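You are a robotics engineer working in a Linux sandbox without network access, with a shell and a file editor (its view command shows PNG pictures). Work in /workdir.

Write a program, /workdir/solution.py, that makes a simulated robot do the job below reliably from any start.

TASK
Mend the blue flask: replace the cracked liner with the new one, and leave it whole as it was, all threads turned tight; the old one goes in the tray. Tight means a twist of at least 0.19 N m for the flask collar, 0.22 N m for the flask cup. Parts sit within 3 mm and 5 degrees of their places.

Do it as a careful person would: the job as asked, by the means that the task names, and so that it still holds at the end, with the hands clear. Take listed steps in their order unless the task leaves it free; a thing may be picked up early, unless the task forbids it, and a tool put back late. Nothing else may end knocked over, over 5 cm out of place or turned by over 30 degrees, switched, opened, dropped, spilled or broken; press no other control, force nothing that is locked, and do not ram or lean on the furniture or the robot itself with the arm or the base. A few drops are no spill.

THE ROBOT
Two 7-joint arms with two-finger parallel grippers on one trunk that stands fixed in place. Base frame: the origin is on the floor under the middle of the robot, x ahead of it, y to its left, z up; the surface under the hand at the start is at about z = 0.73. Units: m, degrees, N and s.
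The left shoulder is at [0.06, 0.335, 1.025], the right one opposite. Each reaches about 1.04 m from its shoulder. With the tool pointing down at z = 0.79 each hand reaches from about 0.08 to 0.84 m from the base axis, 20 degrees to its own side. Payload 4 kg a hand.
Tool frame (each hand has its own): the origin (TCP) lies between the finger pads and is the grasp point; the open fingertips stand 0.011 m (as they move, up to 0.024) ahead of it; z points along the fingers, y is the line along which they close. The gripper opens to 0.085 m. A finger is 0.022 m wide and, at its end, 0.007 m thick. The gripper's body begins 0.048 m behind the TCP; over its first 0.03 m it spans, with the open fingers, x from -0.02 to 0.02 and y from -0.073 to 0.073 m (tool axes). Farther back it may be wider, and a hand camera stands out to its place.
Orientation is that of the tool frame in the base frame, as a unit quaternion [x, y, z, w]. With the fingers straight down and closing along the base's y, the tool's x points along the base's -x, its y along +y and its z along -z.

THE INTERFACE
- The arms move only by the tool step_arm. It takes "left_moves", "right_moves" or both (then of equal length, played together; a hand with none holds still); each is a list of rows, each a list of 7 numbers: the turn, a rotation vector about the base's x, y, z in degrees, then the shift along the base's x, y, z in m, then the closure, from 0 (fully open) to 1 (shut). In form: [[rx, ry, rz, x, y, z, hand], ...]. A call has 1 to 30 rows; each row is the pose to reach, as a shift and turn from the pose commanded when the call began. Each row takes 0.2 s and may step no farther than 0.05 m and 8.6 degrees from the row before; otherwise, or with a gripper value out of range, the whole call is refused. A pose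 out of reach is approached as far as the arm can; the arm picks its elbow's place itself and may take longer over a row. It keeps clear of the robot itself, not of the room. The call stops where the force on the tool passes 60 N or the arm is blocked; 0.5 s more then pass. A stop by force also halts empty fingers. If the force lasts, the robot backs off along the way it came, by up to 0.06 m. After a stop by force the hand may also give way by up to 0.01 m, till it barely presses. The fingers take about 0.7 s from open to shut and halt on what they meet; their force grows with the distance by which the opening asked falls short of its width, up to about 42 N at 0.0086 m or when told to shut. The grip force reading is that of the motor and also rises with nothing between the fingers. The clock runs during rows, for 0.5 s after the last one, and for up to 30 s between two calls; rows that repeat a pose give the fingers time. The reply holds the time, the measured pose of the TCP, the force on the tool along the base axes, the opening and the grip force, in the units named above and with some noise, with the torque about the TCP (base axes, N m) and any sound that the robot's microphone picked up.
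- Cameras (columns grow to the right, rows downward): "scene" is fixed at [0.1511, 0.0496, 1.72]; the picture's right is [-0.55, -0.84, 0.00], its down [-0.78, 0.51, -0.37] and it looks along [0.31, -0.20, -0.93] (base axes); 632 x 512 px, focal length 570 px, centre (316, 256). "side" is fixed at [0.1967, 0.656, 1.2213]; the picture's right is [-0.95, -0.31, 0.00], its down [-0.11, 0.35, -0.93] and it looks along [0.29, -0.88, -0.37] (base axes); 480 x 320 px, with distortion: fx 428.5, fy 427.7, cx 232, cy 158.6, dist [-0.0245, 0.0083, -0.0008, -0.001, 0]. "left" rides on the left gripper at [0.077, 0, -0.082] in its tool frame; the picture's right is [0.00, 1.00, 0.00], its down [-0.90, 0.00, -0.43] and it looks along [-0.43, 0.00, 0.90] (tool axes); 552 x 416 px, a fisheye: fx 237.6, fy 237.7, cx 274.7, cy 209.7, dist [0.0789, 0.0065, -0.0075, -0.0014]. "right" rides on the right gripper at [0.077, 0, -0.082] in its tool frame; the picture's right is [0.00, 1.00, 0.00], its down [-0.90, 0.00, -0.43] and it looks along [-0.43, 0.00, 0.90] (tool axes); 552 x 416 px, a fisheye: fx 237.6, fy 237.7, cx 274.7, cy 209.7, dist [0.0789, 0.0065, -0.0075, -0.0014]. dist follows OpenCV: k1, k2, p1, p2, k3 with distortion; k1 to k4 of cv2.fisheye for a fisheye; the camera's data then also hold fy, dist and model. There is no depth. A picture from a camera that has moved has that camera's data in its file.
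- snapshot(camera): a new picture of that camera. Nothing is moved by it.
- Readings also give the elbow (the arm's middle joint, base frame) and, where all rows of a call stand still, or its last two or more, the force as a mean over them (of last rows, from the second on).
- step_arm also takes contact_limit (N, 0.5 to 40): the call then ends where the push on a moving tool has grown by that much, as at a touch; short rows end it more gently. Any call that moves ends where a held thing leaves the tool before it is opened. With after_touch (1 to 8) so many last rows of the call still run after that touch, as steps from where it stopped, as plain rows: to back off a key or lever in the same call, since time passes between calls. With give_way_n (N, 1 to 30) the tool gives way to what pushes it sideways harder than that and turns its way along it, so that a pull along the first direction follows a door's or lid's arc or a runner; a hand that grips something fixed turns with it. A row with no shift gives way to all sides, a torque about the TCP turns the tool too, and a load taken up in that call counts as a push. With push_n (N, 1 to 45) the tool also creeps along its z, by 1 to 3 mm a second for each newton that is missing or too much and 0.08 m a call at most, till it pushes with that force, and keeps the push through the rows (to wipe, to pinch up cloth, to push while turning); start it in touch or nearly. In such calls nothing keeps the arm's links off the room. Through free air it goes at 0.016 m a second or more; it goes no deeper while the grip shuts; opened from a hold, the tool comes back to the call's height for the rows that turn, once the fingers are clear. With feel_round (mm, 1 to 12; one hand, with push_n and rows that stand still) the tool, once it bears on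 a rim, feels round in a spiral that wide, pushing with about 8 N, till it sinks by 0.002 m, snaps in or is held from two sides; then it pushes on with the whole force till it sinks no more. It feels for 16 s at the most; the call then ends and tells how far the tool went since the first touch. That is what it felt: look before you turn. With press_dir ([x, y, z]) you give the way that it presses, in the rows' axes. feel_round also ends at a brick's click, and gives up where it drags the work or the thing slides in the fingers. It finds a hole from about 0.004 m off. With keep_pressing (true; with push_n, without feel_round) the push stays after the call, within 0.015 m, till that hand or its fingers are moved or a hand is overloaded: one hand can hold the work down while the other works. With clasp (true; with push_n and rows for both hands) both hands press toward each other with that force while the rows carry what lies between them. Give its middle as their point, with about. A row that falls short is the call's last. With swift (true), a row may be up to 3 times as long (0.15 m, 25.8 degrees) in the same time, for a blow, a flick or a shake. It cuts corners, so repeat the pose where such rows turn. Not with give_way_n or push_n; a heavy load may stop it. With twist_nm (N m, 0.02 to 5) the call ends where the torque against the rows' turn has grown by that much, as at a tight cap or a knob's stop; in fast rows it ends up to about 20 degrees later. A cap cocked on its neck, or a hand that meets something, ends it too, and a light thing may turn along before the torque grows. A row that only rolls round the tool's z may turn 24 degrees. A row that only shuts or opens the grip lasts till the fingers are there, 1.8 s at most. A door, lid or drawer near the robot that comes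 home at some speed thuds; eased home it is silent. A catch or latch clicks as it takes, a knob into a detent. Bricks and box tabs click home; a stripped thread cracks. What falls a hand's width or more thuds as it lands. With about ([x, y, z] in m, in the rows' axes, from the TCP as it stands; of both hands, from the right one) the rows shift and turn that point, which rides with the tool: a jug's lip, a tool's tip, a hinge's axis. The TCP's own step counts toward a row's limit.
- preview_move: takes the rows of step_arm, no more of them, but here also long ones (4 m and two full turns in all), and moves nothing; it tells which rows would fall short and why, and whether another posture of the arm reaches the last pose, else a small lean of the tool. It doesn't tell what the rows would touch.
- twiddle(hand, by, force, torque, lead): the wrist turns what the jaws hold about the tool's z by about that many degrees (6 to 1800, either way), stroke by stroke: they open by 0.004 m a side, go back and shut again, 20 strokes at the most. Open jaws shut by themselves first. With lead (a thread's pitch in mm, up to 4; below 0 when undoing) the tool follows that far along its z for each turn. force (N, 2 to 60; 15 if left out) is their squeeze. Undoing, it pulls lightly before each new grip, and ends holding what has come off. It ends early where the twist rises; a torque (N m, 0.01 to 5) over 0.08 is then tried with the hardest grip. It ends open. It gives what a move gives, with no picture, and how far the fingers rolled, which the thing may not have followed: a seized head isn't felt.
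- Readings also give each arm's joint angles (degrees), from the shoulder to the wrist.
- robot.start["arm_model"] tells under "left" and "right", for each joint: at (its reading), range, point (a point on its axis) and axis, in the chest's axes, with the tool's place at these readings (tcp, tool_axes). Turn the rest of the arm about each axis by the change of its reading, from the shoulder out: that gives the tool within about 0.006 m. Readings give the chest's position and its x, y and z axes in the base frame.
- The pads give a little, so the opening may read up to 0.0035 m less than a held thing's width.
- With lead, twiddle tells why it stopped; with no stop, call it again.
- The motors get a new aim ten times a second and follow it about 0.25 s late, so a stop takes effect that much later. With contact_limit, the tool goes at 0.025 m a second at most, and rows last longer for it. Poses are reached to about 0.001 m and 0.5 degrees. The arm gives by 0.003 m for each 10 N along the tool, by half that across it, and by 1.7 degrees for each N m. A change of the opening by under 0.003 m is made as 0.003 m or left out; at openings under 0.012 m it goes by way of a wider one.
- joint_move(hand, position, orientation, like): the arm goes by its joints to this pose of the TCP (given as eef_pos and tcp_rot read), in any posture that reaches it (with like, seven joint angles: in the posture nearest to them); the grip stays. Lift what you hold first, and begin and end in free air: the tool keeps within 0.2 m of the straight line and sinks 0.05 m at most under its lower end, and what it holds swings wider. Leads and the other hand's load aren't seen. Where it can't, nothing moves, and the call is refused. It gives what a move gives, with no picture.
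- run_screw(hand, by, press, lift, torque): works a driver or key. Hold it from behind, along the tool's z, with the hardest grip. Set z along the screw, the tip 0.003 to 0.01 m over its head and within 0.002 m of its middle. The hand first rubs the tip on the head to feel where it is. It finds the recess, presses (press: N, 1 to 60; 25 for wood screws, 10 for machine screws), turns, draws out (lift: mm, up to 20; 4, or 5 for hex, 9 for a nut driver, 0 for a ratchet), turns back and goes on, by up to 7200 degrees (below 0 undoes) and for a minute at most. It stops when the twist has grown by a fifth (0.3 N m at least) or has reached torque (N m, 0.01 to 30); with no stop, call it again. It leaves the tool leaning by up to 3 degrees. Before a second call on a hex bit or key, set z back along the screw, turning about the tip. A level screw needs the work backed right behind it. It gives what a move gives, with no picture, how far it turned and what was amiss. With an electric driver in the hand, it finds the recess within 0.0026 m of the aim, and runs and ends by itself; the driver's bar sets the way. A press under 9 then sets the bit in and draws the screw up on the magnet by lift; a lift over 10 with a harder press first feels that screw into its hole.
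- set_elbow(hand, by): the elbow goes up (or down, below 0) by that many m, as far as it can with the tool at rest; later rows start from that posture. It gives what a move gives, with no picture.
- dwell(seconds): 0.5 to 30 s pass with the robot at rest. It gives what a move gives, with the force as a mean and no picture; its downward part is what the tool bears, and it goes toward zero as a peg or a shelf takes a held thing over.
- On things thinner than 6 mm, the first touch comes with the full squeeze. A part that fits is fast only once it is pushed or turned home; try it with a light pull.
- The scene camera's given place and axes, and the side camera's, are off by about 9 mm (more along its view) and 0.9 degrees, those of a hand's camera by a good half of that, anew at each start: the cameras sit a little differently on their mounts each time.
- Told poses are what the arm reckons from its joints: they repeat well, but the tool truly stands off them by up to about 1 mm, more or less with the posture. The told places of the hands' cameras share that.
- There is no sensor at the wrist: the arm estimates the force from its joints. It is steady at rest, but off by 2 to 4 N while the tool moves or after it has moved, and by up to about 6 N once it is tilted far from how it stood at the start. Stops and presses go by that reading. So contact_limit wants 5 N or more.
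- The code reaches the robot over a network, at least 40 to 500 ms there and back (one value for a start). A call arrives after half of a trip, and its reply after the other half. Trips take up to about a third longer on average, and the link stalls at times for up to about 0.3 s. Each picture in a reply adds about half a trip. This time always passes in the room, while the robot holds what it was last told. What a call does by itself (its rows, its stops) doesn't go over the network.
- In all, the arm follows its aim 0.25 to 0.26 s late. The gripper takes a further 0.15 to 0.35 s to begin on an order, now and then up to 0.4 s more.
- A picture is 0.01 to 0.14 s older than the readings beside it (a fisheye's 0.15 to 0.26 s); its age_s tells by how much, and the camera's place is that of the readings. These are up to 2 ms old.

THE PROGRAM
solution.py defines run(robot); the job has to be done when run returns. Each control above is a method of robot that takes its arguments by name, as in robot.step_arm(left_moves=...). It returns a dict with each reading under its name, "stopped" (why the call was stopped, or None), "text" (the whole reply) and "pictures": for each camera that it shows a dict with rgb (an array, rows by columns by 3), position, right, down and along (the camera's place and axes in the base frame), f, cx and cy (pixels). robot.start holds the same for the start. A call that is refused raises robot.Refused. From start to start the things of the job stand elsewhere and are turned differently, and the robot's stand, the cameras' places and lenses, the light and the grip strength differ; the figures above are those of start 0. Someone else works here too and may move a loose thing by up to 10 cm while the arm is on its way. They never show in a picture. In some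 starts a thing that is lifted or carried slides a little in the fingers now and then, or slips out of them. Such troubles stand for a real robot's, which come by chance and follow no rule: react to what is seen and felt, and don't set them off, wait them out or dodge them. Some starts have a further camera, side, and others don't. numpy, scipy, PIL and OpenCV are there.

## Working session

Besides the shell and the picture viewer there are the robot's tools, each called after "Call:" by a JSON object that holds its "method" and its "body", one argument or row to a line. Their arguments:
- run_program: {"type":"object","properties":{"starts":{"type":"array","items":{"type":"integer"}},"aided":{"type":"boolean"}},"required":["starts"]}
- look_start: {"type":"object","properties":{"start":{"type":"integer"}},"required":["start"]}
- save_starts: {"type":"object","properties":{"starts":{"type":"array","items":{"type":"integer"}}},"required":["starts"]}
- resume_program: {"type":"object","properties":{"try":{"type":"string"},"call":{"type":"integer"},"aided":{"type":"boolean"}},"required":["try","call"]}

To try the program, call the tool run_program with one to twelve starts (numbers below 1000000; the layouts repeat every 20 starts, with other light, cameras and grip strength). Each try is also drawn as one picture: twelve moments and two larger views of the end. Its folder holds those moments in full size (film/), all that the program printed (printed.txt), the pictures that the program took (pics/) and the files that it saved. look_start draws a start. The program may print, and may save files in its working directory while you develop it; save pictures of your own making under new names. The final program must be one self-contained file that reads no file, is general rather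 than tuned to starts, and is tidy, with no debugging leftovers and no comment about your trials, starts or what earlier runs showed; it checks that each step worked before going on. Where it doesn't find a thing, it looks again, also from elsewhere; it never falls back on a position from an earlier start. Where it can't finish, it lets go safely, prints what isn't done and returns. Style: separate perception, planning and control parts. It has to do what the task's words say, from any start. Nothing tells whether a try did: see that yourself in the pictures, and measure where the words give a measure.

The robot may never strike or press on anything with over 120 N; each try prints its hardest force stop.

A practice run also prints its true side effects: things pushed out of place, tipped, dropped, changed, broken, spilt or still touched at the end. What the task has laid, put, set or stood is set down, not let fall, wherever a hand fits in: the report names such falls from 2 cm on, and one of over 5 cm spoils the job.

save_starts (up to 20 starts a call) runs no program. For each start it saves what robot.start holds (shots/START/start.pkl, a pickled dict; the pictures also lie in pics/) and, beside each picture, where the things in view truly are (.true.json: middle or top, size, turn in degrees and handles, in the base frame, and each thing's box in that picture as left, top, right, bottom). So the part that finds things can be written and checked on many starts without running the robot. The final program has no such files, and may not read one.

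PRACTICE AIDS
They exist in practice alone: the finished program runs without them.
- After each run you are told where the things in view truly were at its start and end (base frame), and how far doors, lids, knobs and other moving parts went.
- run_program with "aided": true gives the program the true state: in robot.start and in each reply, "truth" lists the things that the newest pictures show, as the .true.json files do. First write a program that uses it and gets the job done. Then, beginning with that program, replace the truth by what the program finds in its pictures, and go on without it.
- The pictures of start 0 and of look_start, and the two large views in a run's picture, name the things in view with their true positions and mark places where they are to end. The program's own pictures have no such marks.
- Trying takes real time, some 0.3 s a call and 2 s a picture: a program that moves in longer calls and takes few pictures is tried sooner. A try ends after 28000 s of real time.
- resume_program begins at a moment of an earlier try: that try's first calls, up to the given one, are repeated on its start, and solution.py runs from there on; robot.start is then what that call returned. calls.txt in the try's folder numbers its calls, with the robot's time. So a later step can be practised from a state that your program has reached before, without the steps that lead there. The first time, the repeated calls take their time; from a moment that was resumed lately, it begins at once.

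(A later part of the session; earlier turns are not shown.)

```bash
cd /workdir && cat src/d_plan.py
```

```text
# ======================================================================================
# Planning
# ======================================================================================

TRAVEL_HEIGHT = 0.27        # of an empty hand over the table
HEADROOM = 0.025            # of a carried part over the flask
LOW_CARRY = 0.015           # of a liner that is only shifted on the table
FLASK_LIFTS = (0.015, 0.05)
HOLD_AZIMUTHS, BEST_AZIMUTH = range(-105, -44, 10), -75
STANDOFF = 0.125            # of the holding hand from the flask's axis, before it closes in
WORK_REACH = 0.61           # of the flask from the right shoulder
WRIST_BACK = 0.3095         # from the tool's centre
MARGIN, LEAST_MARGIN = 0.006, 0.001     # round a gripping hand


@dataclass(frozen=True)
class Arm:
    """Reach and orientations of one arm; side is 1 for the left and -1 for the right."""
    side: int

    @property
    def shoulder(self):
        return np.array([0.06, 0.335 * self.side, 1.025])

    def spread(self, xy):
        return np.linalg.norm(np.asarray(xy)[..., :2] - self.shoulder[:2], axis=-1)

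    def bearing(self, xy):
        return np.degrees(np.arctan2(xy[1] - self.shoulder[1], xy[0] - self.shoulder[0]))

    def down(self, xy, roll, lean=0.0):
        """Fingers down; at roll 0 the wrist is in the middle of its range and a lean points the fingers outward."""
        return rotation((self.bearing(xy) + roll) * UP) @ np.diag([1.0, -1.0, -1.0]) @ rotation([0, lean, 0])

    def roll(self, xy, orientation):
        return wrap(np.degrees(np.arctan2(orientation[0, 1], -orientation[1, 1])) - self.bearing(xy))

    def elbow_and_wrist(self, position, orientation):
        """With the elbow at its highest; None where the pose is out of easy reach."""
        upper, fore = 0.4208, 0.3143
        wrist = position - WRIST_BACK * orientation[:, 2]
        distance = np.linalg.norm(wrist - self.shoulder)
        if not 0.27 < distance < 0.716:
            return None
        line = (wrist - self.shoulder) / distance
        along = (upper ** 2 - fore ** 2 + distance ** 2) / (2 * distance)
        lift = (UP - line * line[2]) / np.sqrt(1 - line[2] ** 2)
        elbow = self.shoulder + along * line + np.sqrt(upper ** 2 - along ** 2) * lift
        return (elbow, wrist) if (wrist - elbow) @ orientation[:, 2] / fore > np.cos(np.radians(110)) else None

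    def reaches(self, position, orientation):
        return self.elbow_and_wrist(position, orientation) is not None

    def upright_joints(self, xy, roll):
        return [-self.side * self.bearing(xy), 20, 0, 75, 0, 90, -self.side * roll]

    def rest_pose(self):
        position = np.array([0.40, 0.02 + 0.28 * self.side, 1.10])
        return position, self.down(position, 0)

    def survey_poses(self, attempt):
        """Poses from which the table is seen from many sides, heights and slants, other ones at each attempt."""
        aside = 0.025 * heading(135 * attempt) * (attempt > 0)
        for x, y, z, roll, lean in ((0.42, 0.17, 1.08, 60, (-18, -10)), (0.53, 0.16, 1.12, -25, (0, 0)),
                                    (0.52, 0.20, 1.05, -20, (-24, 0)), (0.46, 0.15, 1.06, -110, (0, 0)),
                                    (0.42, 0.20, 1.08, -40, (0, -24))):
            position = at(aside + (x, 0.04 + self.side * y), z)
            slant = rotation([self.side * lean[0], lean[1], 0])
            yield position, slant @ self.down(position, -self.side * roll)


LEFT, RIGHT = Arm(1), Arm(-1)


def sideways(azimuth):
    """Fingers nearly level and pointing along an azimuth, with the camera on top."""
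    return rotation(azimuth * UP) @ rotation([0, 3, 0]) @ np.array([[0.0, 0, 1], [0, -1, 0], [1, 0, 0]])


SIDEWAYS_REST = np.array([0.42, 0.22, 1.10]), sideways(-80)
SIDEWAYS_JOINTS = [0, 50, 0, 110, 90, -90, 0]


def hand_balls(position, orientation, gap):
    """Gripper, camera and wrist as balls (x, y, z, radius) in the base frame."""
    balls = [(0, 0, -0.09, 0.04), (-0.033, 0, -0.092, 0.022), (0.077, 0, -0.107, 0.025)]
    balls += [(0, 0, -back, 0.047) for back in (0.15, 0.20, 0.25)]
    for side in (-1, 1):
        balls += [(0.006, side * (gap / 2 + 0.005), 0.014, 0.007), (-0.006, side * (gap / 2 + 0.005), 0.014, 0.007),
                  (0, side * (gap / 2 + 0.006), -0.008, 0.012), (0, side * (gap / 2 + 0.014), -0.038, 0.019),
                  (0, side * 0.035, -0.065, 0.024), (0.03, side * 0.025, -0.152, 0.032), (0, side * 0.04, -0.31, 0.05)]
    balls = np.array(balls)
    return np.column_stack([position + balls[:, :3] @ orientation.T, balls[:, 3]])


def open_gap(shape):
    return min(shape.width + 0.024, FULL_GAP)


def grip_position(shape, foot, orientation):
    """Where the tool's centre goes to grip an upright part; a leaning hand pivots about the fingertips."""
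    slant = np.hypot(*orientation[:2, 2])
    return foot + (shape.grip_height - 0.0155 + 0.005 * slant) * UP - 0.0155 * orientation[:, 2]


def beyond(first, second):
    """Signed distance from a solid, given how far a point lies beyond it in two directions at right angles."""
    return np.hypot(np.maximum(first, 0), np.maximum(second, 0)) + np.minimum(np.maximum(first, second), 0)


def distance_from(shape, pose, points):
    """Signed distance of points from the cylinder round a part."""
    offset = points - pose.along(shape.height / 2)
    return beyond(np.linalg.norm(np.cross(offset, pose.axis), axis=-1) - shape.radius,
                  abs(offset @ pose.axis) - shape.height / 2)


@dataclass
class Hold:
    """How the left hand holds the flask: from which side, where, and how high it carries it there."""
    azimuth: float
    spot: np.ndarray
    lift: float


@dataclass
class Scene:
    """What is known of the table: the flask, the parts that stand loose or have fallen over, the tray and the hold.

    barred holds (arm, place) for each place that an arm has failed to get to; margin is the room that a grip needs.
    """
    surroundings: Surroundings
    table: float
    tray: Tray
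    flask: Pose
    fitted: list
    loose: dict
    fallen: dict
    hold: Hold = None
    barred: tuple = ()
    margin: float = MARGIN

    @property
    def over_flask(self):
        return self.table + flask_shape(self.fitted).height + HEADROOM

    def clearing_height(self, part):
        """Of a part that is only moved out of the way: the brittle liners are kept close to the table."""
        return self.table + LOW_CARRY if part in (NEW_LINER, OLD_LINER) else self.over_flask

    def without(self, part):
        return replace(self, loose={other: pose for other, pose in self.loose.items() if other != part},
                       fallen={other: pose for other, pose in self.fallen.items() if other != part})

    def having(self, part, xy):
        return replace(self, loose={**self.loose, part: Pose(self.ground(xy), UP)})

    def held(self, hold):
        return replace(self, hold=hold, flask=Pose(self.ground(hold.spot), UP))

    def in_tray(self, xy):
        return self.tray.outside(xy[:2]) < 0

    def lies_in_tray(self, part):
        return part in self.fallen and all(map(self.in_tray, self.fallen[part].along((0.0, part.height))))

    def bars(self, arm, xy):
        return any(other is arm and np.linalg.norm(place[:2] - xy[:2]) < 0.04 for other, place in self.barred)

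    def ground(self, xy):
        return at(xy, self.table + TRAY_FLOOR * self.in_tray(xy))

    def vacant(self, part, xy):
        """Whether a part could be at these points, which nothing else is known to take up."""
        others = [(CASING, self.flask), *self.without(part).loose.items()]
        return np.all([np.linalg.norm(xy - pose.xy, axis=-1) > part.radius + other.radius - 0.008
                       for other, pose in others], axis=0)

    def may_stand(self, part, xy):
        """As vacant, but a liner that stands in the tray is not taken for the new one."""
        return self.vacant(part, xy) & ((self.tray.outside(xy) > 0) | (part is not NEW_LINER))

    def hold_pose(self, xy, azimuth, back=0.0):
        return at(xy - back * heading(azimuth), self.table + CASING.grip_height), sideways(azimuth)

    @property
    def holder(self):
        """The balls of the left hand, if it holds the flask."""
        return hand_balls(*self.hold_pose(self.flask.xy, self.hold.azimuth), CASING.width) if self.hold else []

    def approach(self, xy, azimuth):
        """The balls that the left hand sweeps as it closes in on a place."""
        return np.vstack([hand_balls(*self.hold_pose(xy, azimuth, back), FULL_GAP)
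                          for back in np.linspace(0, STANDOFF, 4)])

    def clearance(self, balls, flask=True):
        """The least distance of each set of balls from the things on the table."""
        points = balls[..., :3]
        from_rim = abs(self.tray.outside(points[..., :2]) + 0.003) - 0.003
        distance = np.minimum(self.surroundings.distance(points),
                              beyond(from_rim, points[..., 2] - self.table - TRAY_SIZE[2]))
        posts = [(pose.xy, part.radius, pose.foot[2] + part.height) for part, pose in self.loose.items()]
        if flask:
            posts += [(self.flask.xy, part.radius, self.table + part.seat + part.height)
                      for part in (CASING, *self.fitted)]
        posts += [(ball[:2], ball[3], ball[2] + ball[3]) for ball in self.holder]
        for xy, radius, top in posts:
            distance = np.minimum(distance, beyond(np.linalg.norm(points[..., :2] - xy, axis=-1) - radius,
                                                   points[..., 2] - top))
        for part, pose in self.fallen.items():
            distance = np.minimum(distance, distance_from(part, pose, points))
        return (distance - balls[..., 3]).min(-1)

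    def beside_other(self, arm, balls):
        """The least distance of each set of balls from the other arm, at rest or on the flask, seen from above."""
        other = Arm(-arm.side)
        position, orientation = self.hold_pose(self.flask.xy, self.hold.azimuth) if self.hold else other.rest_pose()
        links = np.linspace((*other.shoulder, 0.055), (*(position - WRIST_BACK * orientation[:, 2]), 0.055), 8)
        others = links if self.hold else np.vstack([links, hand_balls(position, orientation, FULL_GAP)])
        distance = np.linalg.norm(balls[..., None, :2] - others[:, :2], axis=-1) - others[:, 3]
        return (distance.min(-1) - balls[..., 3]).min(-1)

    def under_holder(self, part, xy):
        """Whether a part at this place would catch on the hand that holds the flask, as it is lifted."""
        return any(np.linalg.norm(ball[:2] - xy[:2]) < ball[3] + part.radius + 0.004 for ball in self.holder)


def add_part(scene, views, part, first):
    """The scene with a part that is looked for anywhere; it may have fallen on what was bare at the first look."""
    upright, fallen = find(part, views, scene.table, allowed=partial(scene.may_stand, part)), None
    quality = upright.quality if upright else 0.0
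    if first and quality < SURE:
        fallen = find_fallen(part, views, scene.table, lambda xy: scene.table + scene.tray.relief(xy),
                             lambda xy: (first.bare_radius(xy) > 0.012) & scene.vacant(part, xy))
    if fallen and fallen.quality > quality:
        return replace(scene, fallen={**scene.fallen, part: fallen})
    return scene.having(part, upright.xy) if upright else scene


def read_scene(views, table, fitted, loose, first):
    """The scene that the views show, given what was last on the flask and on the table; None if it is not seen."""
    missing = [part for part in PARTS if part not in fitted and part not in loose]
    options = [(fitted, fitted)] + [(fitted + [part], fitted + [replace(part, seat=part.seat + part.thread)])
                                    for part in missing if part.seat == ASSEMBLY[min(len(fitted), 3)].seat]
    flasks = [(find(flask_shape(shown), views, table), parts) for parts, shown in options]
    flask, fitted = max(flasks, key=lambda found: found[0].quality if found[0] else 0.0)
    tray = find_tray(views, table)
    if flask is None or tray is None:
        return None
    scene = Scene(None, table, tray, flask, list(fitted), {}, {})
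    for part, known in loose.items():
        pose = judge(part, views, known.foot)
        if pose.quality > SEEN:
            scene = scene.having(part, pose.xy)
    for part in PARTS:
        if part not in scene.fitted and part not in scene.loose:
            scene = add_part(scene, views, part, first)
    spots = [pose.xy for pose in (flask, *scene.loose.values())]
    spots += [pose.along(share * part.height)[:2] for part, pose in scene.fallen.items() for share in (0.1, 0.5, 0.9)]
    return replace(scene, surroundings=Surroundings(views, table, tray, spots))


def best_grip(scene, arm, part, foot, lean, margin=0.0):
    """The freest orientation for gripping or releasing a part that stands at foot, with its cost; None if none."""
    scene, margin, choices = scene.without(part), max(margin, scene.margin), []
    highest = scene.table + max(TRAVEL_HEIGHT, CASING.height + HEADROOM + part.grip_height)
    for roll in range(-120, 121, 15):
        orientation = arm.down(foot, roll, lean)
        position = grip_position(part, foot, orientation)
        if arm.reaches(position, orientation) and arm.reaches(at(position, highest), orientation):
            choices.append((roll, orientation, hand_balls(position, orientation, open_gap(part))))
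    if not choices or scene.bars(arm, foot) or scene.under_holder(part, foot):
        return None
    balls = np.array([balls for _, _, balls in choices])
    room = np.minimum(scene.clearance(balls), scene.beside_other(arm, balls))
    costs = 10 * np.maximum(0.025 - room, 0) + [0.0003 * abs(roll) for roll, _, _ in choices]
    best = np.where(room > margin, costs, np.inf).argmin()
    return (costs[best], choices[best][1]) if room[best] > margin else None


def plan_grip(scene, arm, part, foot):
    """Cost, orientation and lean for picking a part up, with the hand as upright as it can be; None if it can't."""
    for lean in (0, 12, 24, -12, -24, 36):
        grip = best_grip(scene, arm, part, foot, lean)
        if grip:
            return grip[0] + 0.01 * abs(lean), grip[1], lean
    return None


def plan_route(scene, arm, part, start, goal, height):
    """Waypoints and the lowest foot height, from height on, at which a held part gets from start to goal."""
    scene, ring = scene.without(part), heading(np.arange(0, 360, 30)).T
    levels = ((0, 0), (0, part.radius), (part.grip_height - 0.024, part.width / 2 + 0.012),
              (part.grip_height + 0.025, part.width / 2 + 0.035), (part.grip_height + 0.08, 0.10))
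    body = np.concatenate([np.column_stack([radius * ring, np.full((len(ring), 2), (z, 0))]) for z, radius in levels])
    vias = (start + goal) / 2 + Grid(0.04, (-0.2, -0.2), (0.21, 0.21)).xy.reshape(-1, 2)
    vias = vias[(arm.spread(vias) > 0.3) & (arm.spread(vias) < max(arm.spread(start), arm.spread(goal), 0.58))]
< truncated lines 300-336 >
            usable &= beyond(np.linalg.norm(xy - ball[:2], axis=1) - part.radius,
                             ball[2] - scene.table - part.height) > ball[3] + 0.01
    for index in np.flatnonzero(usable)[np.argsort(cost[usable])]:
        grip = best_grip(scene, RIGHT, part, at(xy[index], scene.table), 0, margin=0.012)
        if grip:
            yield cost[index] + grip[0], xy[index]


def spots_in_tray(scene):
    """Places on the tray's middle line where the right hand can stand the old liner, from the centre out."""
    for along in (0, 0.02, -0.02, 0.04, -0.04, 0.06, -0.06):
        xy = scene.tray.xy + along * heading(scene.tray.yaw)
        if best_grip(scene, RIGHT, OLD_LINER, scene.ground(xy), 0, margin=0.015):
            yield xy


def plan_set_down(scene, arm, load, wish):
    """Foot and hand orientation for standing a held part: as wished, in the tray if it belongs there, or nearby."""
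    places = chain([] if wish is None else [wish], spots_in_tray(scene) if load.part is OLD_LINER else [],
                   (xy for _, xy in spots_for(scene, load.part, scene.flask.xy)))
    for xy in places:
        grip = best_grip(scene, arm, load.part, scene.ground(xy), load.lean)
        if grip:
            return scene.ground(xy), grip[1]
    return None


def side_is_free(scene, xy, azimuth, margin):
    """Whether the left hand can come down beside a place and close in on it from an azimuth."""
    position, orientation = scene.hold_pose(xy, azimuth, STANDOFF)
    stations = (at(position, scene.table + TRAVEL_HEIGHT), position, scene.hold_pose(xy, azimuth)[0])
    return (all(LEFT.reaches(station, orientation) for station in stations) and not scene.bars(LEFT, position)
            and scene.clearance(scene.approach(xy, azimuth), flask=False) > margin)


def way_is_free(scene, hold, margin):
    """Whether the left hand can carry the flask straight to the hold's spot."""
    rim = np.column_stack([CASING.radius * heading(np.arange(0, 360, 30)).T, np.zeros((12, 2))])
    carried = [np.vstack([hand_balls(*scene.hold_pose(xy, hold.azimuth), FULL_GAP), rim + (*xy, scene.table, 0),
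                          rim + (*xy, scene.table + 0.1, 0)]) + (0, 0, hold.lift, 0)
               for xy in np.linspace(scene.flask.xy, hold.spot, 20)]
    room = replace(scene, hold=None).clearance(np.array(carried), flask=False)
    return room.min() > min(margin, 0.01, room[0] - 0.002, room[-1] - 0.002)


def hold_fits(scene, hold, margin):
    """Whether the left hand can take the flask and bring it to the work spot, and the right hand turn above it."""
    if not all(side_is_free(scene, xy, hold.azimuth, margin) for xy in (scene.flask.xy, hold.spot)):
        return False
    if scene.bars(RIGHT, hold.spot):
        return False
    above = at(hold.spot, scene.table + COLLAR.seat + COLLAR.grip_height)
    turning = np.vstack([hand_balls(above, RIGHT.down(above, roll), FULL_GAP) for roll in range(-120, 121, 30)])
    return scene.clearance(turning, flask=False) > margin and (not hold.lift or way_is_free(scene, hold, margin))


def possible_holds(scene, margin):
    """Ways to hold the flask at the few nearest spots that suit both hands."""
    start = scene.flask.xy
    xy = scene.surroundings.grid.xy[::2, ::2].reshape(-1, 2)
    xy = xy[(abs(RIGHT.spread(xy) - 0.48) < WORK_REACH - 0.50) & (scene.surroundings.bare_radius(xy) > 0.06)
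            & (scene.tray.outside(xy) > 0.045) & (np.linalg.norm(xy - start, axis=1) > 0.02)]
    spots = list(xy[np.argsort(np.linalg.norm(xy - start, axis=1))])
    if 0.33 < RIGHT.spread(start) < WORK_REACH:
        spots.insert(0, start)
    azimuths = [azimuth for azimuth in HOLD_AZIMUTHS if side_is_free(scene, start, azimuth, margin)]
    taken = []
    for spot in spots[:120]:
        if len(taken) == 3 or any(np.linalg.norm(spot - other) < 0.06 for other in taken):
            continue
        holds = []
        for azimuth in azimuths:
            ways = (Hold(azimuth, spot, lift) for lift in ((0.0,) if spot is start else FLASK_LIFTS))
            holds += [next((hold for hold in ways if hold_fits(scene, hold, margin)), None)]
        if any(holds):
            taken.append(spot)
            yield from filter(None, holds)


def grips_for(scene, part):
    """Cost, arm and lean for each arm that can pick a loose part up, cheapest first."""
    grips = [(plan_grip(scene, arm, part, scene.loose[part].foot), arm) for arm in (LEFT, RIGHT)]
    return sorted(((grip[0], arm, grip[2]) for grip, arm in grips if grip), key=lambda grip: grip[0])


def plan_move(scene, part, grips, xy):
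    """Cost and arm for moving a loose part to a place with one of these grips; None if it can't be done."""
    for cost, arm, lean in grips:
        if best_grip(scene, arm, part, scene.ground(xy), lean):
            route = plan_route(scene, arm, part, scene.loose[part].xy, xy, scene.clearing_height(part))
            if route:
                return cost + 5 * (route[1] - scene.table), arm
    return None


def plan_clearing(scene, hold, part, margin):
    """Cost, arm and place for getting a part out of the hold's way and into the right hand's reach."""
    foot, working = scene.loose[part].foot, scene.held(hold)

    def harmless(xy):
        return hold_fits(replace(scene, loose={}).having(part, xy), hold, margin + 0.005)

    grip = plan_grip(working, RIGHT, part, foot)
    if grip and RIGHT.spread(foot) < 0.68 and harmless(foot):
        return grip[0], None, foot[:2]
    grips = grips_for(scene, part)
    for cost, xy in islice(spots_for(working, part, (foot[:2] + hold.spot) / 2), 60 if grips else 0):
        if np.linalg.norm(xy - scene.flask.xy) > 0.11 and harmless(xy):
            move = plan_move(scene, part, grips, xy)
            if move:
                return 0.1 + cost + move[0], move[1], xy
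    return None


def plan_around(scene, hold, margin):
    """The cost of working with a hold, and the moves (part, arm, place) that must come first; None if it won't do."""
    cost, moves = 0.002 * abs(hold.azimuth - BEST_AZIMUTH), []
    if hold.lift:
        cost += 0.25 + 2 * hold.lift + np.linalg.norm(hold.spot - scene.flask.xy)
    for part in (part for part in ASSEMBLY if part in scene.loose):
        clearing = plan_clearing(scene, hold, part, margin)
        if clearing is None:
            return None
        price, arm, place = clearing
        cost, scene = cost + price, scene.having(part, place)
        moves += [(part, arm, place)] if arm else []
    if OLD_LINER in scene.fitted:
        working = scene.held(hold)
        cost += 0.5 * (next(spots_in_tray(working), None) is None)
        for part in scene.fitted[:0:-1]:
            price, place = next(spots_for(working, part, hold.spot), (2.0, hold.spot))
            cost, working = cost + 0.5 * price, working.having(part, place)
    return cost, moves


def plan_work(scene):
    """The cheapest hold with the moves that must come first; None if there is none."""
    fixed = replace(scene, loose={part: pose for part, pose in scene.loose.items() if part not in ASSEMBLY})
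    for margin in (0.012, 0.004):
        plans = [(hold, plan_around(scene, hold, margin)) for hold in possible_holds(fixed, margin)]
        plans = [(plan[0], hold, plan[1]) for hold, plan in plans if plan]
        if plans:
            say('plan', margin, len(plans), min(plan[0] for plan in plans))
            return min(plans, key=lambda plan: plan[0])[1:]
    return None


def plan_making_room(scene):
    """A move (part, arm, place) of a part that hems another in, after which the work can be planned; None if none."""
    for part, pose in scene.loose.items():
        grips, tried = grips_for(scene, part), [pose.xy]
        if not grips or not plan_work(scene.without(part)):
            continue
        places = spots_in_tray(scene) if part is OLD_LINER else (xy for _, xy in spots_for(scene, part, pose.xy))
        for xy in islice(places, 60):
            if len(tried) < 6 and np.linalg.norm(xy - tried, axis=1).min() > 0.035:
                tried.append(xy)
                move = plan_move(scene, part, grips, xy)
                if move and plan_work(scene.having(part, xy)):
                    return part, move[1], xy
    return None


def plan_return(scene, home):
    """How the flask can be brought back to a place, at best as it is held now; None if no way is free."""
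    released = replace(scene, hold=None)
    azimuths = [azimuth for azimuth in sorted(HOLD_AZIMUTHS, key=lambda azimuth: abs(azimuth - BEST_AZIMUTH))
                if all(side_is_free(released, xy, azimuth, 0.004) for xy in (home, scene.flask.xy))]
    if scene.hold and side_is_free(released, home, scene.hold.azimuth, 0.0):
        azimuths.insert(0, scene.hold.azimuth)
    say('azimuths', azimuths)
    ways = (Hold(azimuth, home, lift) for azimuth in azimuths for lift in FLASK_LIFTS)
    return next((way for way in ways if way_is_free(scene, way, 0.004)), None)


# ======================================================================================
# Planning: standing up a part that has fallen over
# ======================================================================================

PINCH = 0.010               # how far ahead of the tool's centre a fallen part's waist is gripped
LEAST_PINCH_HEIGHT = 0.021  # keeps the fingertips off the ground at any lean
MOST_LEAN = 72


@dataclass
class Righting:
    """The hand's poses down to a fallen part, over to its new place and up from there, and the part's pose there."""
    arm: Arm
    down: list
    over: list
    up: list
    end: Pose


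def by_waist(part):
    """A part as it is gripped from the side."""
    return replace(part, width=2 * part.radius)


def poses_between(arm, start, goal, count):
    """Hand poses from one station to another; a station is x, y and z of the pinch, the roll and the lean."""
    stations = np.linspace(start, goal, count)
    orientations = [arm.down(station, *station[3:]) for station in stations]
    return [(station[:3] - PINCH * turn[:, 2], turn) for station, turn in zip(stations, orientations)]


def room_along(scene, arm, poses, gap, swing=0.0):
    """The least room round the forearm, the hand and what swings in it; below zero if a pose is out of reach."""
    balls = []
    for position, orientation in poses:
        forearm = arm.elbow_and_wrist(position, orientation)
        if forearm is None:
            return -1.0
        balls += [*hand_balls(position, orientation, gap), (*(position + PINCH * orientation[:, 2]), swing)]
        balls += [(*point, 0.06) for point in np.linspace(*forearm, 5)]
    balls = np.array(balls)
    if (balls[:, 2] - balls[:, 3]).min() < scene.table + 0.003:
        return -1.0
    return min(scene.clearance(balls), scene.beside_other(arm, balls) - 0.015)


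def descents(scene, arm, part, pose, slants):
    """Cost, station and poses for each free way down to a part's waist with one of these (roll, lean)."""
    pinch, gap = pose.along(part.waist), open_gap(by_waist(part))
    pinch[2] = max(pinch[2], scene.ground(pinch)[2] + LEAST_PINCH_HEIGHT)
    top = pose.along((0.0, part.height))[:, 2].max() + part.radius * np.hypot(*pose.axis[:2])
    for roll, lean in () if scene.bars(arm, pinch) else slants:
        station, above = (*pinch, roll, lean), (*pinch[:2], top + 0.04, roll, lean)
        poses = poses_between(arm, (*pinch[:2], scene.table + TRAVEL_HEIGHT, roll, 0), above, 4)
        poses += poses_between(arm, above, station, 3)[1:]
        room, balls = room_along(scene, arm, poses, gap), hand_balls(*poses[-1], gap)
        if room > scene.margin and (distance_from(part, pose, balls[:, :3]) > balls[:, 3]).all():
            yield 10 * max(0.025 - room, 0) + 0.00004 * lean ** 2 + 0.0005 * abs(roll), station, poses


def swing_over(scene, arm, part, start, goal):
    """The lowest free way on which a held part is turned and brought from one station to another; None if none."""
    swing = np.hypot(max(part.waist, part.height - part.waist), part.radius)
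    for z in scene.table + swing + np.array([0.02, 0.1, 0.22]):
        poses = poses_between(arm, (*start[:2], z, *start[3:]), (*goal[:2], z, *goal[3:]), 8)
        if room_along(scene, arm, poses, 2 * part.radius, swing) > 0.012:
            return poses
    return None


def lies_free(scene, part, pose):
    """Whether there is room on bare wood for a part at a pose that is not upright."""
    points = pose.along(np.linspace(0, part.height, 8))
    return (scene.clearance(np.column_stack([points, np.full(8, part.radius)])) > 0.015
            and scene.surroundings.bare_radius(points[:, :2]).min() > 0.04)


def plan_turning(scene, part, turn):
    """Ways to take a fallen part to a free place, turned toward upright by an angle; the better ones first."""
    pose, scene, picks, places = scene.fallen[part], scene.without(part), [], []
    azimuth = np.degrees(np.arctan2(pose.axis[1], pose.axis[0]))
    for arm, way in product((RIGHT, LEFT), (1, -1)):    # way is 1 with the camera on the side of the part's top
        rolls = [wrap(azimuth + 90 - 90 * way - arm.bearing(pose.xy))] if pose.tilt < 150 else range(-120, 121, 30)
        slants = [(roll, lean) for roll, lean in product(rolls, range(-MOST_LEAN, MOST_LEAN + 1, 8))
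                  if abs(roll) < 130 and abs(lean + way * turn) <= MOST_LEAN]
        picks += [(cost + 0.00004 * (start[4] + way * turn) ** 2, arm, way, start, down)
                  for cost, start, down in descents(scene, arm, part, pose, slants)]
    for _, xy in islice(spots_for(scene, part, pose.along(part.waist)[:2]), 100 if picks else 0):
        if all(np.linalg.norm(xy - place) > 0.05 for place in places):
            places.append(xy)
    for (_, arm, way, start, down), xy in product(sorted(picks, key=lambda pick: pick[0])[:12], places):
        ends = []
        for roll in range(-120, 121, 30):
            end = resting(part, xy, pose.tilt - turn, arm.bearing(xy) + roll + 90 - 90 * way, lambda _: scene.table)
            ends += [(*found, end) for found in descents(scene, arm, part, end, [(roll, start[4] + way * turn)])]
        for _, goal, up, end in sorted(ends, key=lambda found: found[0])[:3]:
            over = swing_over(scene, arm, part, start, goal)
            if over and (end.tilt < 1 or lies_free(scene, part, end)):
                yield Righting(arm, down, over, up[::-1], end)


def plan_righting(scene, part):
    """Ways to turn a fallen part upright, or off its head, or else to lay it where that can be done."""
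    tilt = scene.fallen[part].tilt
    turn = tilt if tilt < 150 else part.first_turn
    for scene in (scene, replace(scene, margin=LEAST_MARGIN)):
        yield from islice(plan_turning(scene, part, turn), 15)
        shifts = islice(plan_turning(scene, part, 0.0), 60)
        yield from (shift for shift in shifts
                    if any(plan_turning(replace(scene, fallen={**scene.fallen, part: shift.end}), part, turn)))
```

```bash
cd /workdir && sed -n 296,340p src/d_plan.py; cat src/e_control.py
```

```text
              (part.grip_height + 0.025, part.width / 2 + 0.035), (part.grip_height + 0.08, 0.10))
    body = np.concatenate([np.column_stack([radius * ring, np.full((len(ring), 2), (z, 0))]) for z, radius in levels])
    vias = (start + goal) / 2 + Grid(0.04, (-0.2, -0.2), (0.21, 0.21)).xy.reshape(-1, 2)
    vias = vias[(arm.spread(vias) > 0.3) & (arm.spread(vias) < max(arm.spread(start), arm.spread(goal), 0.58))]
    vias = vias[np.argsort(np.linalg.norm(vias - start, axis=1) + np.linalg.norm(vias - goal, axis=1))]

    def room(a, b, z):
        line = np.linspace(a, b, int(np.linalg.norm(b - a) / 0.012) + 2)
        if z < scene.table + 0.025 and scene.surroundings.bare_radius(line).min() < 0.01:
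            return -1.0
        return scene.clearance(body + np.column_stack([line, np.full((len(line), 2), (z, 0))])[:, None]).min()

    for z in height + np.array([0.0, 0.02, 0.04]):
        needed = min(0.012, room(start, start, z) - 0.002, room(goal, goal, z) - 0.002)
        if needed < -0.012:
            continue
        if room(start, goal, z) > needed:
            return [goal], z
        for via in vias:
            if room(start, via, z) > needed and room(via, goal, z) > needed:
                return [via, goal], z
    return None


def spots_for(scene, part, near):
    """Places on bare wood where the right hand can stand a part and fetch it again, with costs, best first."""
    scene = scene.without(part)
    xy = scene.surroundings.grid.xy[::2, ::2].reshape(-1, 2)
    spread, bare, from_tray = RIGHT.spread(xy), scene.surroundings.bare_radius(xy), scene.tray.outside(xy)
    usable = (bare > part.radius + 0.015) & (from_tray > part.radius + 0.015) & (spread > 0.3) & (spread < 0.64)
    usable &= xy[:, 1] > -0.34
    cost = (np.linalg.norm(xy - near, axis=1) + 4 * np.maximum(0.075 - bare, 0) + 3 * np.maximum(0.06 - from_tray, 0)
            + 2 * np.maximum(abs(spread - 0.46) - 0.10, 0) + 2 * np.maximum(-0.25 - xy[:, 1], 0))
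    others = [(scene.flask.xy, 0.14)] + [(pose.xy, 0.13 if max(other.height, part.height) > 0.1 else 0.10)
                                         for other, pose in scene.loose.items()]
    for place, berth in others:
        distance = np.linalg.norm(xy - place, axis=1)
        usable &= distance > berth - 0.03
        cost += 6 * np.maximum(berth - distance, 0)
    if scene.hold:
        for ball in scene.approach(scene.flask.xy, scene.hold.azimuth):
            usable &= beyond(np.linalg.norm(xy - ball[:2], axis=1) - part.radius,
                             ball[2] - scene.table - part.height) > ball[3] + 0.01
    for index in np.flatnonzero(usable)[np.argsort(cost[usable])]:
        grip = best_grip(scene, RIGHT, part, at(xy[index], scene.table), 0, margin=0.012)


# ======================================================================================
# Control: the two hands
# ======================================================================================

class Trouble(Exception):
    """A step did not work; barred holds (arm, place) if that is because an arm did not get to a place."""

    def __init__(self, message, *barred):
        super().__init__(message)
        self.barred = barred


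@dataclass
class Load:
    """A part in a hand, with its pose in the tool frame and a view of it in that pose."""
    part: Shape
    pose: Pose
    view: View = None

    @property
    def lean(self):
        """Of the hand, when the part is upright."""
        return np.degrees(np.arctan2(self.pose.axis[0], -self.pose.axis[2]))


class Rig:
    """The robot with its newest readings."""

    def __init__(self, robot):
        self.robot, self.readings = robot, dict(robot.start)
        self.left, self.right = Hand(self, "left"), Hand(self, "right")

    def hand(self, arm):
        return self.left if arm is LEFT else self.right

    def call(self, name, **arguments):
        try:
            reply = getattr(self.robot, name)(**arguments)
        except self.robot.Refused as refusal:
            raise Trouble(f"{name} was refused: {refusal}") from refusal
        self.readings.update(reply)
        return reply

    def move(self, goals, step=0.035, settle=False, **options):
        """Takes hands along straight lines to {hand: (position, orientation)}; tells whether it was stopped."""
        legs = {hand: hand.leg(*goal) for hand, goal in goals.items()}
        count = int(max(1, *(np.ceil(max(np.linalg.norm(shift) / step, (abs(spin) + np.linalg.norm(tilt)) / 8))
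                             for shift, spin, tilt in legs.values())))
        shares, done = [*np.arange(1, count + 1) / count] + [1.0] * settle, 0.0
        for first in range(0, len(shares), 20):
            batch, rows = shares[first:first + 20], {}
            for hand, (shift, spin, tilt) in legs.items():
                turns = [Rotation.from_rotvec(share * spin * UP, degrees=True)
                         * Rotation.from_rotvec(share * tilt, degrees=True) for share in (done, *batch)]
                rows[hand.name + "_moves"] = [
                    [*(turn * turns[0].inv()).as_rotvec(degrees=True), *(shift * (share - done)), hand.closure]
                    for share, turn in zip(batch, turns[1:])]
            if self.call("step_arm", **{key: np.array(r).tolist() for key, r in rows.items()}, **options)["stopped"]:
                return True
            done = batch[-1]
        return False


class Hand:
    """One arm with its gripper and camera."""

    def __init__(self, rig, name):
        self.rig, self.name, self.arm = rig, name, LEFT if name == "left" else RIGHT
        self.camera, self.closure, self.load = Camera(), 0.0, None

    def reading(self, key):
        return np.array(self.rig.readings[f"{self.name}_{key}"], float)

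    @property
    def position(self):
        return self.reading("eef_pos")

    @property
    def orientation(self):
        return Rotation.from_quat(self.reading("tcp_rot")).as_matrix()

    @property
    def roll(self):
        return self.arm.roll(self.position, self.orientation)

    @property
    def points_down(self):
        return self.orientation[2, 2] < -0.2

    @property
    def gap(self):
        return float(self.reading("finger_gap"))

    def look(self):
        return View(self.rig.call("snapshot", camera=self.name)["pictures"][self.name], self.camera, self.gap)

    # ---- the arm

    def leg(self, position, orientation):
        """Shift, turn about the vertical and remaining tilt to a pose; the wrist goes the way round that is open."""
        now, spin = self.orientation, 0.0
        if max(now[2, 2], orientation[2, 2]) < -0.7:
            wrist = -self.arm.side * self.reading("joint angles")[6]
            roll = wrist + wrap(self.arm.roll(self.position, now) - wrist)
            spin = (self.arm.roll(position, orientation) + self.arm.bearing(position)
                    - roll - self.arm.bearing(self.position))
        tilt = Rotation.from_matrix(rotation(-spin * UP) @ orientation @ now.T).as_rotvec(degrees=True)
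        return position - self.position, spin, tilt

    def change_posture(self, position, orientation, joints):
        self.rig.call("joint_move", hand=self.name, position=[float(v) for v in position],
                      orientation=Rotation.from_matrix(orientation).as_quat().tolist(),
                      like=[float(v) for v in joints])

    def go(self, position, orientation=None, step=0.035):
        """Moves through free air and checks that it arrives."""
        orientation = self.orientation if orientation is None else orientation
        stopped = self.rig.move({self: (position, orientation)}, step, settle=True)
        self.check_load()
        if stopped:
            raise Trouble(f"the {self.name} hand was stopped: {self.rig.readings['stopped']}", (self.arm, position))
        if np.linalg.norm(self.position - position) > 0.006:
            raise Trouble(f"the {self.name} hand fell short of a pose", (self.arm, position))

    def can_follow(self, poses):
        """Whether the arm, as it stands, would get through these poses."""
        rows = [[*Rotation.from_matrix(orientation @ self.orientation.T).as_rotvec(degrees=True),
                 *(position - self.position), self.closure] for position, orientation in poses]
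        reply = self.rig.call("preview_move", **{self.name + "_moves": np.array(rows).tolist()})
        say('preview', self.name, reply["text"][:200])
        return "fall short" not in reply["text"]

    def follow(self, poses):
        for pose in poses:
            self.go(*pose, 0.02)
            self.raise_elbow()

    def feel(self, shift, force, turn=0.0):
        """Moves slowly by a shift and a turn about the vertical, or till it touches something; tells whether it did."""
        goal = self.position + shift, rotation(turn * UP) @ self.orientation
        touched = self.rig.move({self: goal}, 0.004, contact_limit=force)
        self.check_load()
        return touched

    def feel_round(self, width):
        """Presses on and searches in a small spiral for the way down."""
        self.rows([(0, 0)] * 2, push_n=8, feel_round=1000 * width)

    def rows(self, rows, **options):
        """Plays rows of turn about the vertical and rise; tells whether it was stopped."""
        moves = [[0.0, 0.0, float(turn), 0.0, 0.0, float(rise), self.closure] for turn, rise in rows]
        return bool(self.rig.call("step_arm", **{self.name + "_moves": moves}, **options)["stopped"])

    def turn(self, angle, pace, rise=0.0, **options):
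        """Rolls about the vertical by pace degrees a row; tells whether it was stopped."""
        count = int(np.ceil(abs(angle) / pace))
        return self.rows(np.outer(np.arange(1, count + 1) / count, (angle, rise)), **options)

    def raise_elbow(self):
        """Brings the elbow back up, where it stays clear of what stands beside the robot."""
        highest = self.arm.elbow_and_wrist(self.position, self.orientation)
        if highest and np.linalg.norm(highest[0] - self.reading("elbow")) > 0.07:
            self.rig.call("set_elbow", hand=self.name, by=float(highest[0][2] - self.reading("elbow")[2]))

    # ---- the fingers and what they hold

    def set_gap(self, gap):
        closure = float(np.clip(1 - gap / FULL_GAP, 0.0, 1.0))
        if closure != self.closure:
            self.closure, self.load = closure, None
            self.rows([(0, 0)])

    def grip(self, part, foot, axis=UP):
        """Shuts the fingers on a part, which centres it between them."""
        self.set_gap(0.0)
        if not self.spans(part):
            raise Trouble(f"the {self.name} hand did not get hold of the {part.name}")
        pose = self.in_tool(Pose(foot, axis))
        self.load = Load(part, Pose(pose.foot * (1, 0, 1), pose.axis))

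    def spans(self, part):
        return -0.005 < self.gap - part.width < 0.003

    def check_load(self):
        if self.load and not self.spans(self.load.part):
            part, self.load = self.load.part, None
            raise Trouble(f"the {part.name} has slipped out of the {self.name} hand")

    def in_tool(self, pose):
        return Pose((pose.foot - self.position) @ self.orientation, pose.axis @ self.orientation)

    def in_base(self, pose):
        return Pose(self.position + self.orientation @ pose.foot, self.orientation @ pose.axis)

    @property
    def load_pose(self):
        return self.in_base(self.load.pose)

    def note_load(self):
        """Notes how the camera shows the freshly gripped part, so that a later slide can be told."""
        self.load.view = self.look()
        say('note', self.load.part.name, 0)

    def follow_load(self, view):
        """Corrects the held part's pose if it has slid between the fingers; gives how far it sank and turned."""
        load, hinge = self.load, self.orientation[:, 1]
        sunk, turned = find_slide(load.part, self.load_pose, load.view, view, self.position, hinge)
        turned *= abs(turned) > (4 if load.part.height > 0.05 else 7)
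        if sunk or turned:
            load.pose, load.view = self.in_tool(self.load_pose.moved(-sunk * UP, turned * hinge, self.position)), view
        return sunk, turned

    def bring(self, foot, orientation, step=0.025):
        """Moves so that the foot of the held part comes to a place."""
        self.go(foot - orientation @ self.load.pose.foot, orientation, step)

    def lower(self, floor):
        """Lowers the held part till it bears on something; gives how far its foot then is over a floor."""
        for _ in range(2):
            self.feel((floor - 0.012 - self.load_pose.foot[2]) * UP, 6.0)
            if self.load_pose.foot[2] < floor + 0.003:
                break
        return self.load_pose.foot[2] - floor
```

```bash
cd /workdir && sed -n 1,330p src/f_job.py
```

```text
# ======================================================================================
# The job
# ======================================================================================

ATTEMPTS = 12
STROKE = 210.0              # of the wrist when it turns a thread
TIGHT, FIRM = 0.45, 0.75    # N m, with a wide margin over what either thread needs


class Job:
    """Works step by step from what is known of the scene; after a trouble it clears its hands and looks anew."""

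    def __init__(self, robot):
        self.rig = Rig(robot)
        self.left, self.right = self.rig.left, self.rig.right
        self.scene = None
        self.first = None           # the surroundings at the first look, before anything could fall
        self.home = None            # where the flask belongs
        self.secured = 0            # how many parts of the assembly are checked to be in place
        self.stowed = False         # whether the old liner is checked to be in the tray

    # ---- looking

    def tour(self, attempt):
        """Pictures of the table from many sides, taken with both hands."""
        hands, views = (self.left, self.right), []
        for hand in hands:
            position, roll = hand.position + 0.02 * UP, -100 * hand.arm.side
            hand.change_posture(position, hand.arm.down(position, roll), hand.arm.upright_joints(position, roll))
        for poses in zip(*(hand.arm.survey_poses(attempt) for hand in hands)):
            self.rig.move(dict(zip(hands, poses)), settle=True)
            views += [hand.look() for hand in hands]
        self.rig.move({hand: hand.arm.rest_pose() for hand in hands})
        return views

    def survey(self, attempt):
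        views = self.tour(attempt)
        if self.scene is None:
            for hand in (self.left, self.right):
                hand.camera.wood = learn_wood([view for view in views if view.camera is hand.camera])
            table, patches = calibrate(views)
            say('cal', table, self.left.camera.mount, self.left.camera.wood, self.right.camera.mount, self.right.camera.wood)
            if patches < 200:
                raise Trouble("the table top is not seen well enough")
            scene = read_scene(views, table, [OLD_LINER, COLLAR, STOPPER, CUP], {}, None)
        else:
            scene = read_scene(views, self.scene.table, self.scene.fitted, self.scene.loose, self.first)
        if scene is None:
            raise Trouble("the flask or the tray is not found")
        scene.barred = self.scene.barred if self.scene else ()
        self.scene, self.first = scene, self.first or scene.surroundings
        self.stowed = scene.lies_in_tray(OLD_LINER)
        say('scene', [p.name for p in scene.fitted], scene.flask.xy, {p.name: q.xy for p, q in scene.loose.items()}, {p.name: (q.foot, q.axis) for p, q in scene.fallen.items()})

    def watch(self, views):
        """Follows the things that have been moved, as far as the views show them; tells whether any was."""
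        scene = self.scene
        tray = find_tray(views, scene.table, scene.tray)
        moved, scene.tray = tray is not scene.tray, tray
        for part, known in list(scene.loose.items()):
            pose = track(part, views, known, partial(scene.may_stand, part))
            if pose and np.linalg.norm(pose.xy - known.xy) > 0.01:
                scene.loose[part], moved = pose, True
                say('MOVED', part.name, known.xy, pose.xy)
        if scene.hold is None:
            pose = track(flask_shape(scene.fitted), views, scene.flask, None)
            if pose and np.linalg.norm(pose.xy - scene.flask.xy) > 0.01:
                say('MOVED flask', scene.flask.xy, pose.xy)
                scene.flask, moved = pose, True
        return moved

    def fly(self, hand, position, orientation):
        """Takes an empty hand up, over to a place and down to it."""
        height = max(self.scene.table + TRAVEL_HEIGHT, position[2])
        if np.linalg.norm(hand.position[:2] - position[:2]) > 0.015:
            if hand.position[2] < height - 0.01:
                hand.go(at(hand.position, height))
            hand.raise_elbow()
            hand.go(at(position, height), orientation)
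        if np.linalg.norm(hand.position - position) > 0.003 or abs(hand.orientation - orientation).max() > 0.02:
            hand.go(position, orientation, 0.02)

    def check_hold(self):
        """Makes sure that the flask still stands upright in the left hand; gives that hand's view."""
        view = self.left.look()
        if self.left.follow_load(view)[1]:
            raise Trouble("the flask has moved in the left hand")
        return view

    def measure_flask(self):
        """Finds the held flask's axis from two opposite sides, which cancels and corrects the camera's error."""
        scene, hand, views = self.scene, self.right, []
        shape = flask_shape(scene.fitted)
        above = at(scene.flask.xy, scene.table + TRAVEL_HEIGHT - 0.01)
        for roll in (90, -90):
            self.fly(hand, above, RIGHT.down(above, roll))
            views.append(hand.look())
        side_view = self.check_hold()
        first, second = (fit(shape, [view], scene.flask, 0.006) for view in views)
        say('flask', [p.name for p in scene.fitted], first.xy, second.xy, round(first.quality, 2), round(second.quality, 2))
        if min(first.quality, second.quality) < SEEN or np.linalg.norm(first.xy - second.xy) > 0.008:
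            raise Trouble("the flask does not look as it should")
        scene.flask = Pose((first.foot + second.foot) / 2, UP)
        views[0].trim(scene.flask.foot - first.foot)
        views[1].place(hand.camera.mount)
        if not scene.fitted:
            side_view.trim(scene.flask.foot - fit(CASING, [side_view], scene.flask, 0.005, 0.004).foot)
        self.watch(views)

    def lift_of(self, part):
        """How far over its place the holding hand's camera shows a threaded part; endless if it does not show it."""
        view, seat = self.left.look(), self.scene.flask.foot + part.seat * UP
        poses = [fit(part, [view], Pose(seat + lift * UP, UP), 0.007, 0.003) for lift in np.arange(0, 0.017, 0.004)]
        pose = max(poses, key=lambda pose: pose.quality)
        say('height', part.name, pose.foot - seat, round(pose.quality, 2))
        return pose.foot[2] - seat[2] if pose.quality > 0.3 else np.inf

    def locate(self, hand, part):
        """Finds a loose part from high up and confirms it from just above; gives the orientation for the grip."""
        scene = self.scene
        if part not in scene.loose:
            raise Trouble(f"the {part.name} is not found")
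        hand.set_gap(open_gap(part))
        for close in (False, True) * 4:
            known = scene.loose[part]
            plan = plan_grip(scene, hand.arm, part, known.foot)
            if plan is None:
                raise Trouble(f"the {part.name} cannot be gripped where it stands")
            orientation = plan[1]
            hover = known.foot[2] + part.height + 0.03 if close else scene.table + TRAVEL_HEIGHT
            self.fly(hand, at(grip_position(part, known.foot, orientation), hover), orientation)
            pose = track(part, [hand.look()], known, partial(scene.may_stand, part))
            say('locate', part.name, close, pose and (pose.xy - known.xy, round(pose.quality, 2)))
            if pose and (not close or np.linalg.norm(pose.xy - known.xy) < 0.006):
                scene.loose[part] = Pose(scene.ground(pose.xy), UP)
                if close:
                    return orientation
            elif not close:
                break
        del scene.loose[part]
        raise Trouble(f"the {part.name} does not keep its place")

    # ---- moving parts

    def close_on(self, hand, part, foot, orientation):
        """Comes down over a part with open fingers and grips it."""
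        position = grip_position(part, foot, orientation)
        hand.set_gap(open_gap(part))
        hand.go(at(position, foot[2] + part.height + 0.03), orientation, 0.02)
        if hand.feel(position - hand.position, 9.0):
            raise Trouble(f"the fingers met something on the way to the {part.name}")
        hand.grip(part, foot)

    def pick_up(self, hand, part):
        orientation = self.locate(hand, part)
        self.close_on(hand, part, self.scene.loose[part].foot, orientation)
        del self.scene.loose[part]
        hand.note_load()

    def carry(self, hand, xy, orientation, height):
        """Lifts the held part till its foot is at least at a height, and takes it over a place."""
        start = hand.load_pose
        route = plan_route(self.scene, hand.arm, hand.load.part, start.xy, xy, height)
        if route is None:
            raise Trouble(f"there is no free way for the {hand.load.part.name}")
        waypoints, z = route
        step = 0.01 if z < self.scene.table + 0.05 else 0.025
        hand.bring(at(start.xy, z), hand.orientation, 0.02)
        hand.raise_elbow()
        for point in waypoints[:-1]:
            hand.bring(at(point, z), hand.arm.down(point, hand.roll, hand.load.lean), step)
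        hand.bring(at(xy, z), orientation, step)

    def let_go(self, hand):
        if hand.load:
            hand.set_gap(open_gap(hand.load.part))
        hand.go(at(hand.position, max(self.scene.table + TRAVEL_HEIGHT, hand.position[2] + 0.04)))

    def set_down(self, hand, wish=None):
        """Carries the held part to a place that is seen to be free, the wished one if it is, and stands it there."""
        scene, part = self.scene, hand.load.part
        height = scene.over_flask if wish is None else scene.clearing_height(part)
        for _ in range(5):
            plan = plan_set_down(scene, hand.arm, hand.load, wish)
            if plan is None:
                raise Trouble(f"there is no room to set the {part.name} down")
            foot, orientation = plan
            self.carry(hand, foot[:2], orientation, height)
            view = hand.look()
            if self.watch([view.past(part, hand.load_pose)]):
                wish = None
            elif not hand.follow_load(view)[1]:
                break
        else:
            raise Trouble("things do not keep their places")
        if hand.load_pose.foot[2] > foot[2] + 0.05:
            hand.bring(foot + 0.04 * UP, orientation, 0.02)
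        above = hand.lower(foot[2])
        say('down', part.name, hand.load_pose.foot - foot)
        if above > 0.026:
            raise Trouble(f"something is in the way of the {part.name}", (hand.arm, foot))
        scene.loose[part] = Pose(at(hand.load_pose.xy, foot[2]), UP)
        self.let_go(hand)

    def move_aside(self, part, arm, place):
        hand = self.rig.hand(arm)
        self.pick_up(hand, part)
        self.set_down(hand, place)
        hand.go(*arm.rest_pose())
        hand.set_gap(FULL_GAP)

    def make_room(self):
        """Takes a part away that hems another in or, if that does not help, lets the hands pass closer to things."""
        move = plan_making_room(self.scene)
        say('room', move and (move[0].name, move[1].side, move[2]))
        if move:
            self.move_aside(*move)
        elif self.scene.margin > LEAST_MARGIN:
            self.scene.margin = LEAST_MARGIN
        else:
            raise Trouble("there is no room to work on the flask")

    def stand_up(self, part):
        """Grips a fallen part with a slanted hand, turns it toward upright and sets it down."""
        known, held = self.scene.fallen[part], by_waist(part)
        plans = islice(plan_righting(self.scene, part), 40)
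        plan = next((way for way in plans if self.rig.hand(way.arm).can_follow(way.down + way.over + way.up)), None)
        if plan is None:
            raise Trouble(f"the {part.name} cannot be gripped where it lies")
        hand = self.rig.hand(plan.arm)
        hand.set_gap(open_gap(held))
        self.fly(hand, *plan.down[0])
        seen = judge_fallen(part, [hand.look()], known)
        say('stand', part.name, hand.name, seen.xy - known.xy, round(seen.quality, 2), plan.down[-1][1][:, 2], plan.up[0][1][:, 2], plan.end)
        if seen.quality < SEEN or np.linalg.norm(seen.xy - known.xy) > 0.007:
            raise Trouble(f"the {part.name} does not keep its place")
        hand.follow(plan.down[1:-2])
        if hand.feel(plan.down[-1][0] - hand.position, 9.0):
            raise Trouble(f"the fingers met something on the way to the {part.name}", (plan.arm, hand.position))
        hand.grip(held, known.foot, known.axis)
        try:
            hand.follow(plan.over)
            hand.bring(plan.end.foot + 0.02 * UP, hand.orientation, 0.02)
        finally:
            if hand.load:
                hand.lower(plan.end.foot[2])
                say('stood', hand.load_pose, plan.end)
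            hand.set_gap(open_gap(held))
        hand.follow(plan.up[2:])

    # ---- holding the flask

    def take_hold(self):
        scene = self.scene
        plan = plan_work(scene)
        if plan is None:
            self.make_room()
            return
        hold, moves = plan
        say('hold', hold, [(part.name, arm.side, place) for part, arm, place in moves])
        for move in moves:
            self.move_aside(*move)
        if not hold_fits(scene, hold, 0.0):
            raise Trouble("something stands in the way of the hold")
        start = scene.flask.xy
        self.reach_for_flask(hold)
        if self.home is None:
            self.home = start
        if hold.lift:
            self.shift_flask(hold)

    def reach_for_flask(self, hold):
        """Brings the left hand beside the flask and, if nothing has been moved meanwhile, grips it."""
        scene, left = self.scene, self.left
        if left.points_down:
            left.change_posture(*SIDEWAYS_REST, SIDEWAYS_JOINTS)
        position, orientation = scene.hold_pose(scene.flask.xy, hold.azimuth, STANDOFF)
        left.go(at(position, scene.table + TRAVEL_HEIGHT), orientation)
        if self.watch([self.right.look(), left.look()]):
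            raise Trouble("something has been moved")
        scene.hold = hold
        self.grasp_flask((STANDOFF, STANDOFF / 2))

    def grasp_flask(self, stations):
        """Looks at the flask from stations on the way in, and closes the left hand round it."""
        scene, left, views = self.scene, self.left, []
        for back in stations:
            left.go(*scene.hold_pose(scene.flask.xy, scene.hold.azimuth, back), step=0.025)
            views.append(left.look())
            pose = fit(flask_shape(scene.fitted), views, scene.flask, 0.005 if back else 0.012)
            say('side', pose.foot - scene.flask.foot, round(pose.quality, 2))
            if pose.quality < SEEN:
                raise Trouble("the flask is not where it was")
            scene.flask = pose
        if left.feel(scene.hold_pose(scene.flask.xy, scene.hold.azimuth)[0] - left.position, 9.0):
            raise Trouble("the fingers met something on the way to the flask")
        left.grip(BARREL, scene.flask.foot)
        left.note_load()

    def shift_flask(self, way):
        """Carries the flask to a spot, lets it find its feet and grips it anew."""
        scene, left = self.scene, self.left
        for xy in (scene.flask.xy, way.spot):
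            left.bring(at(xy, scene.table + way.lift), left.orientation, 0.015)
        left.lower(scene.table)
        say('shift', left.load_pose.foot[2] - scene.table)
        scene.flask = Pose(at(left.load_pose.xy, scene.table), UP)
        left.set_gap(FULL_GAP)
        self.grasp_flask((0.0,))

    def release_flask(self):
        """Opens the left hand, draws it back from the flask and raises it."""
        scene, left = self.scene, self.left
        if left.load and left.load_pose.foot[2] > scene.table + 0.005:
            left.lower(scene.table)
            scene.flask = Pose(at(left.load_pose.xy, scene.table), UP)
        left.set_gap(FULL_GAP)
        ahead = at(heading(scene.hold.azimuth), 0.0)
        back = np.clip(STANDOFF - (scene.flask.foot - left.position) @ ahead, 0.0, STANDOFF)
        left.go(left.position - back * ahead, step=0.02)
        scene.hold = None
        left.go(at(left.position, scene.table + TRAVEL_HEIGHT))

    def put_flask_back(self):
        """Brings the flask back to its place if it was shifted, with another hold if need be, and lets go of it."""
        scene = self.scene
        self.right.go(*RIGHT.rest_pose())
        if np.linalg.norm(scene.flask.xy - self.home) > 0.02:
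```

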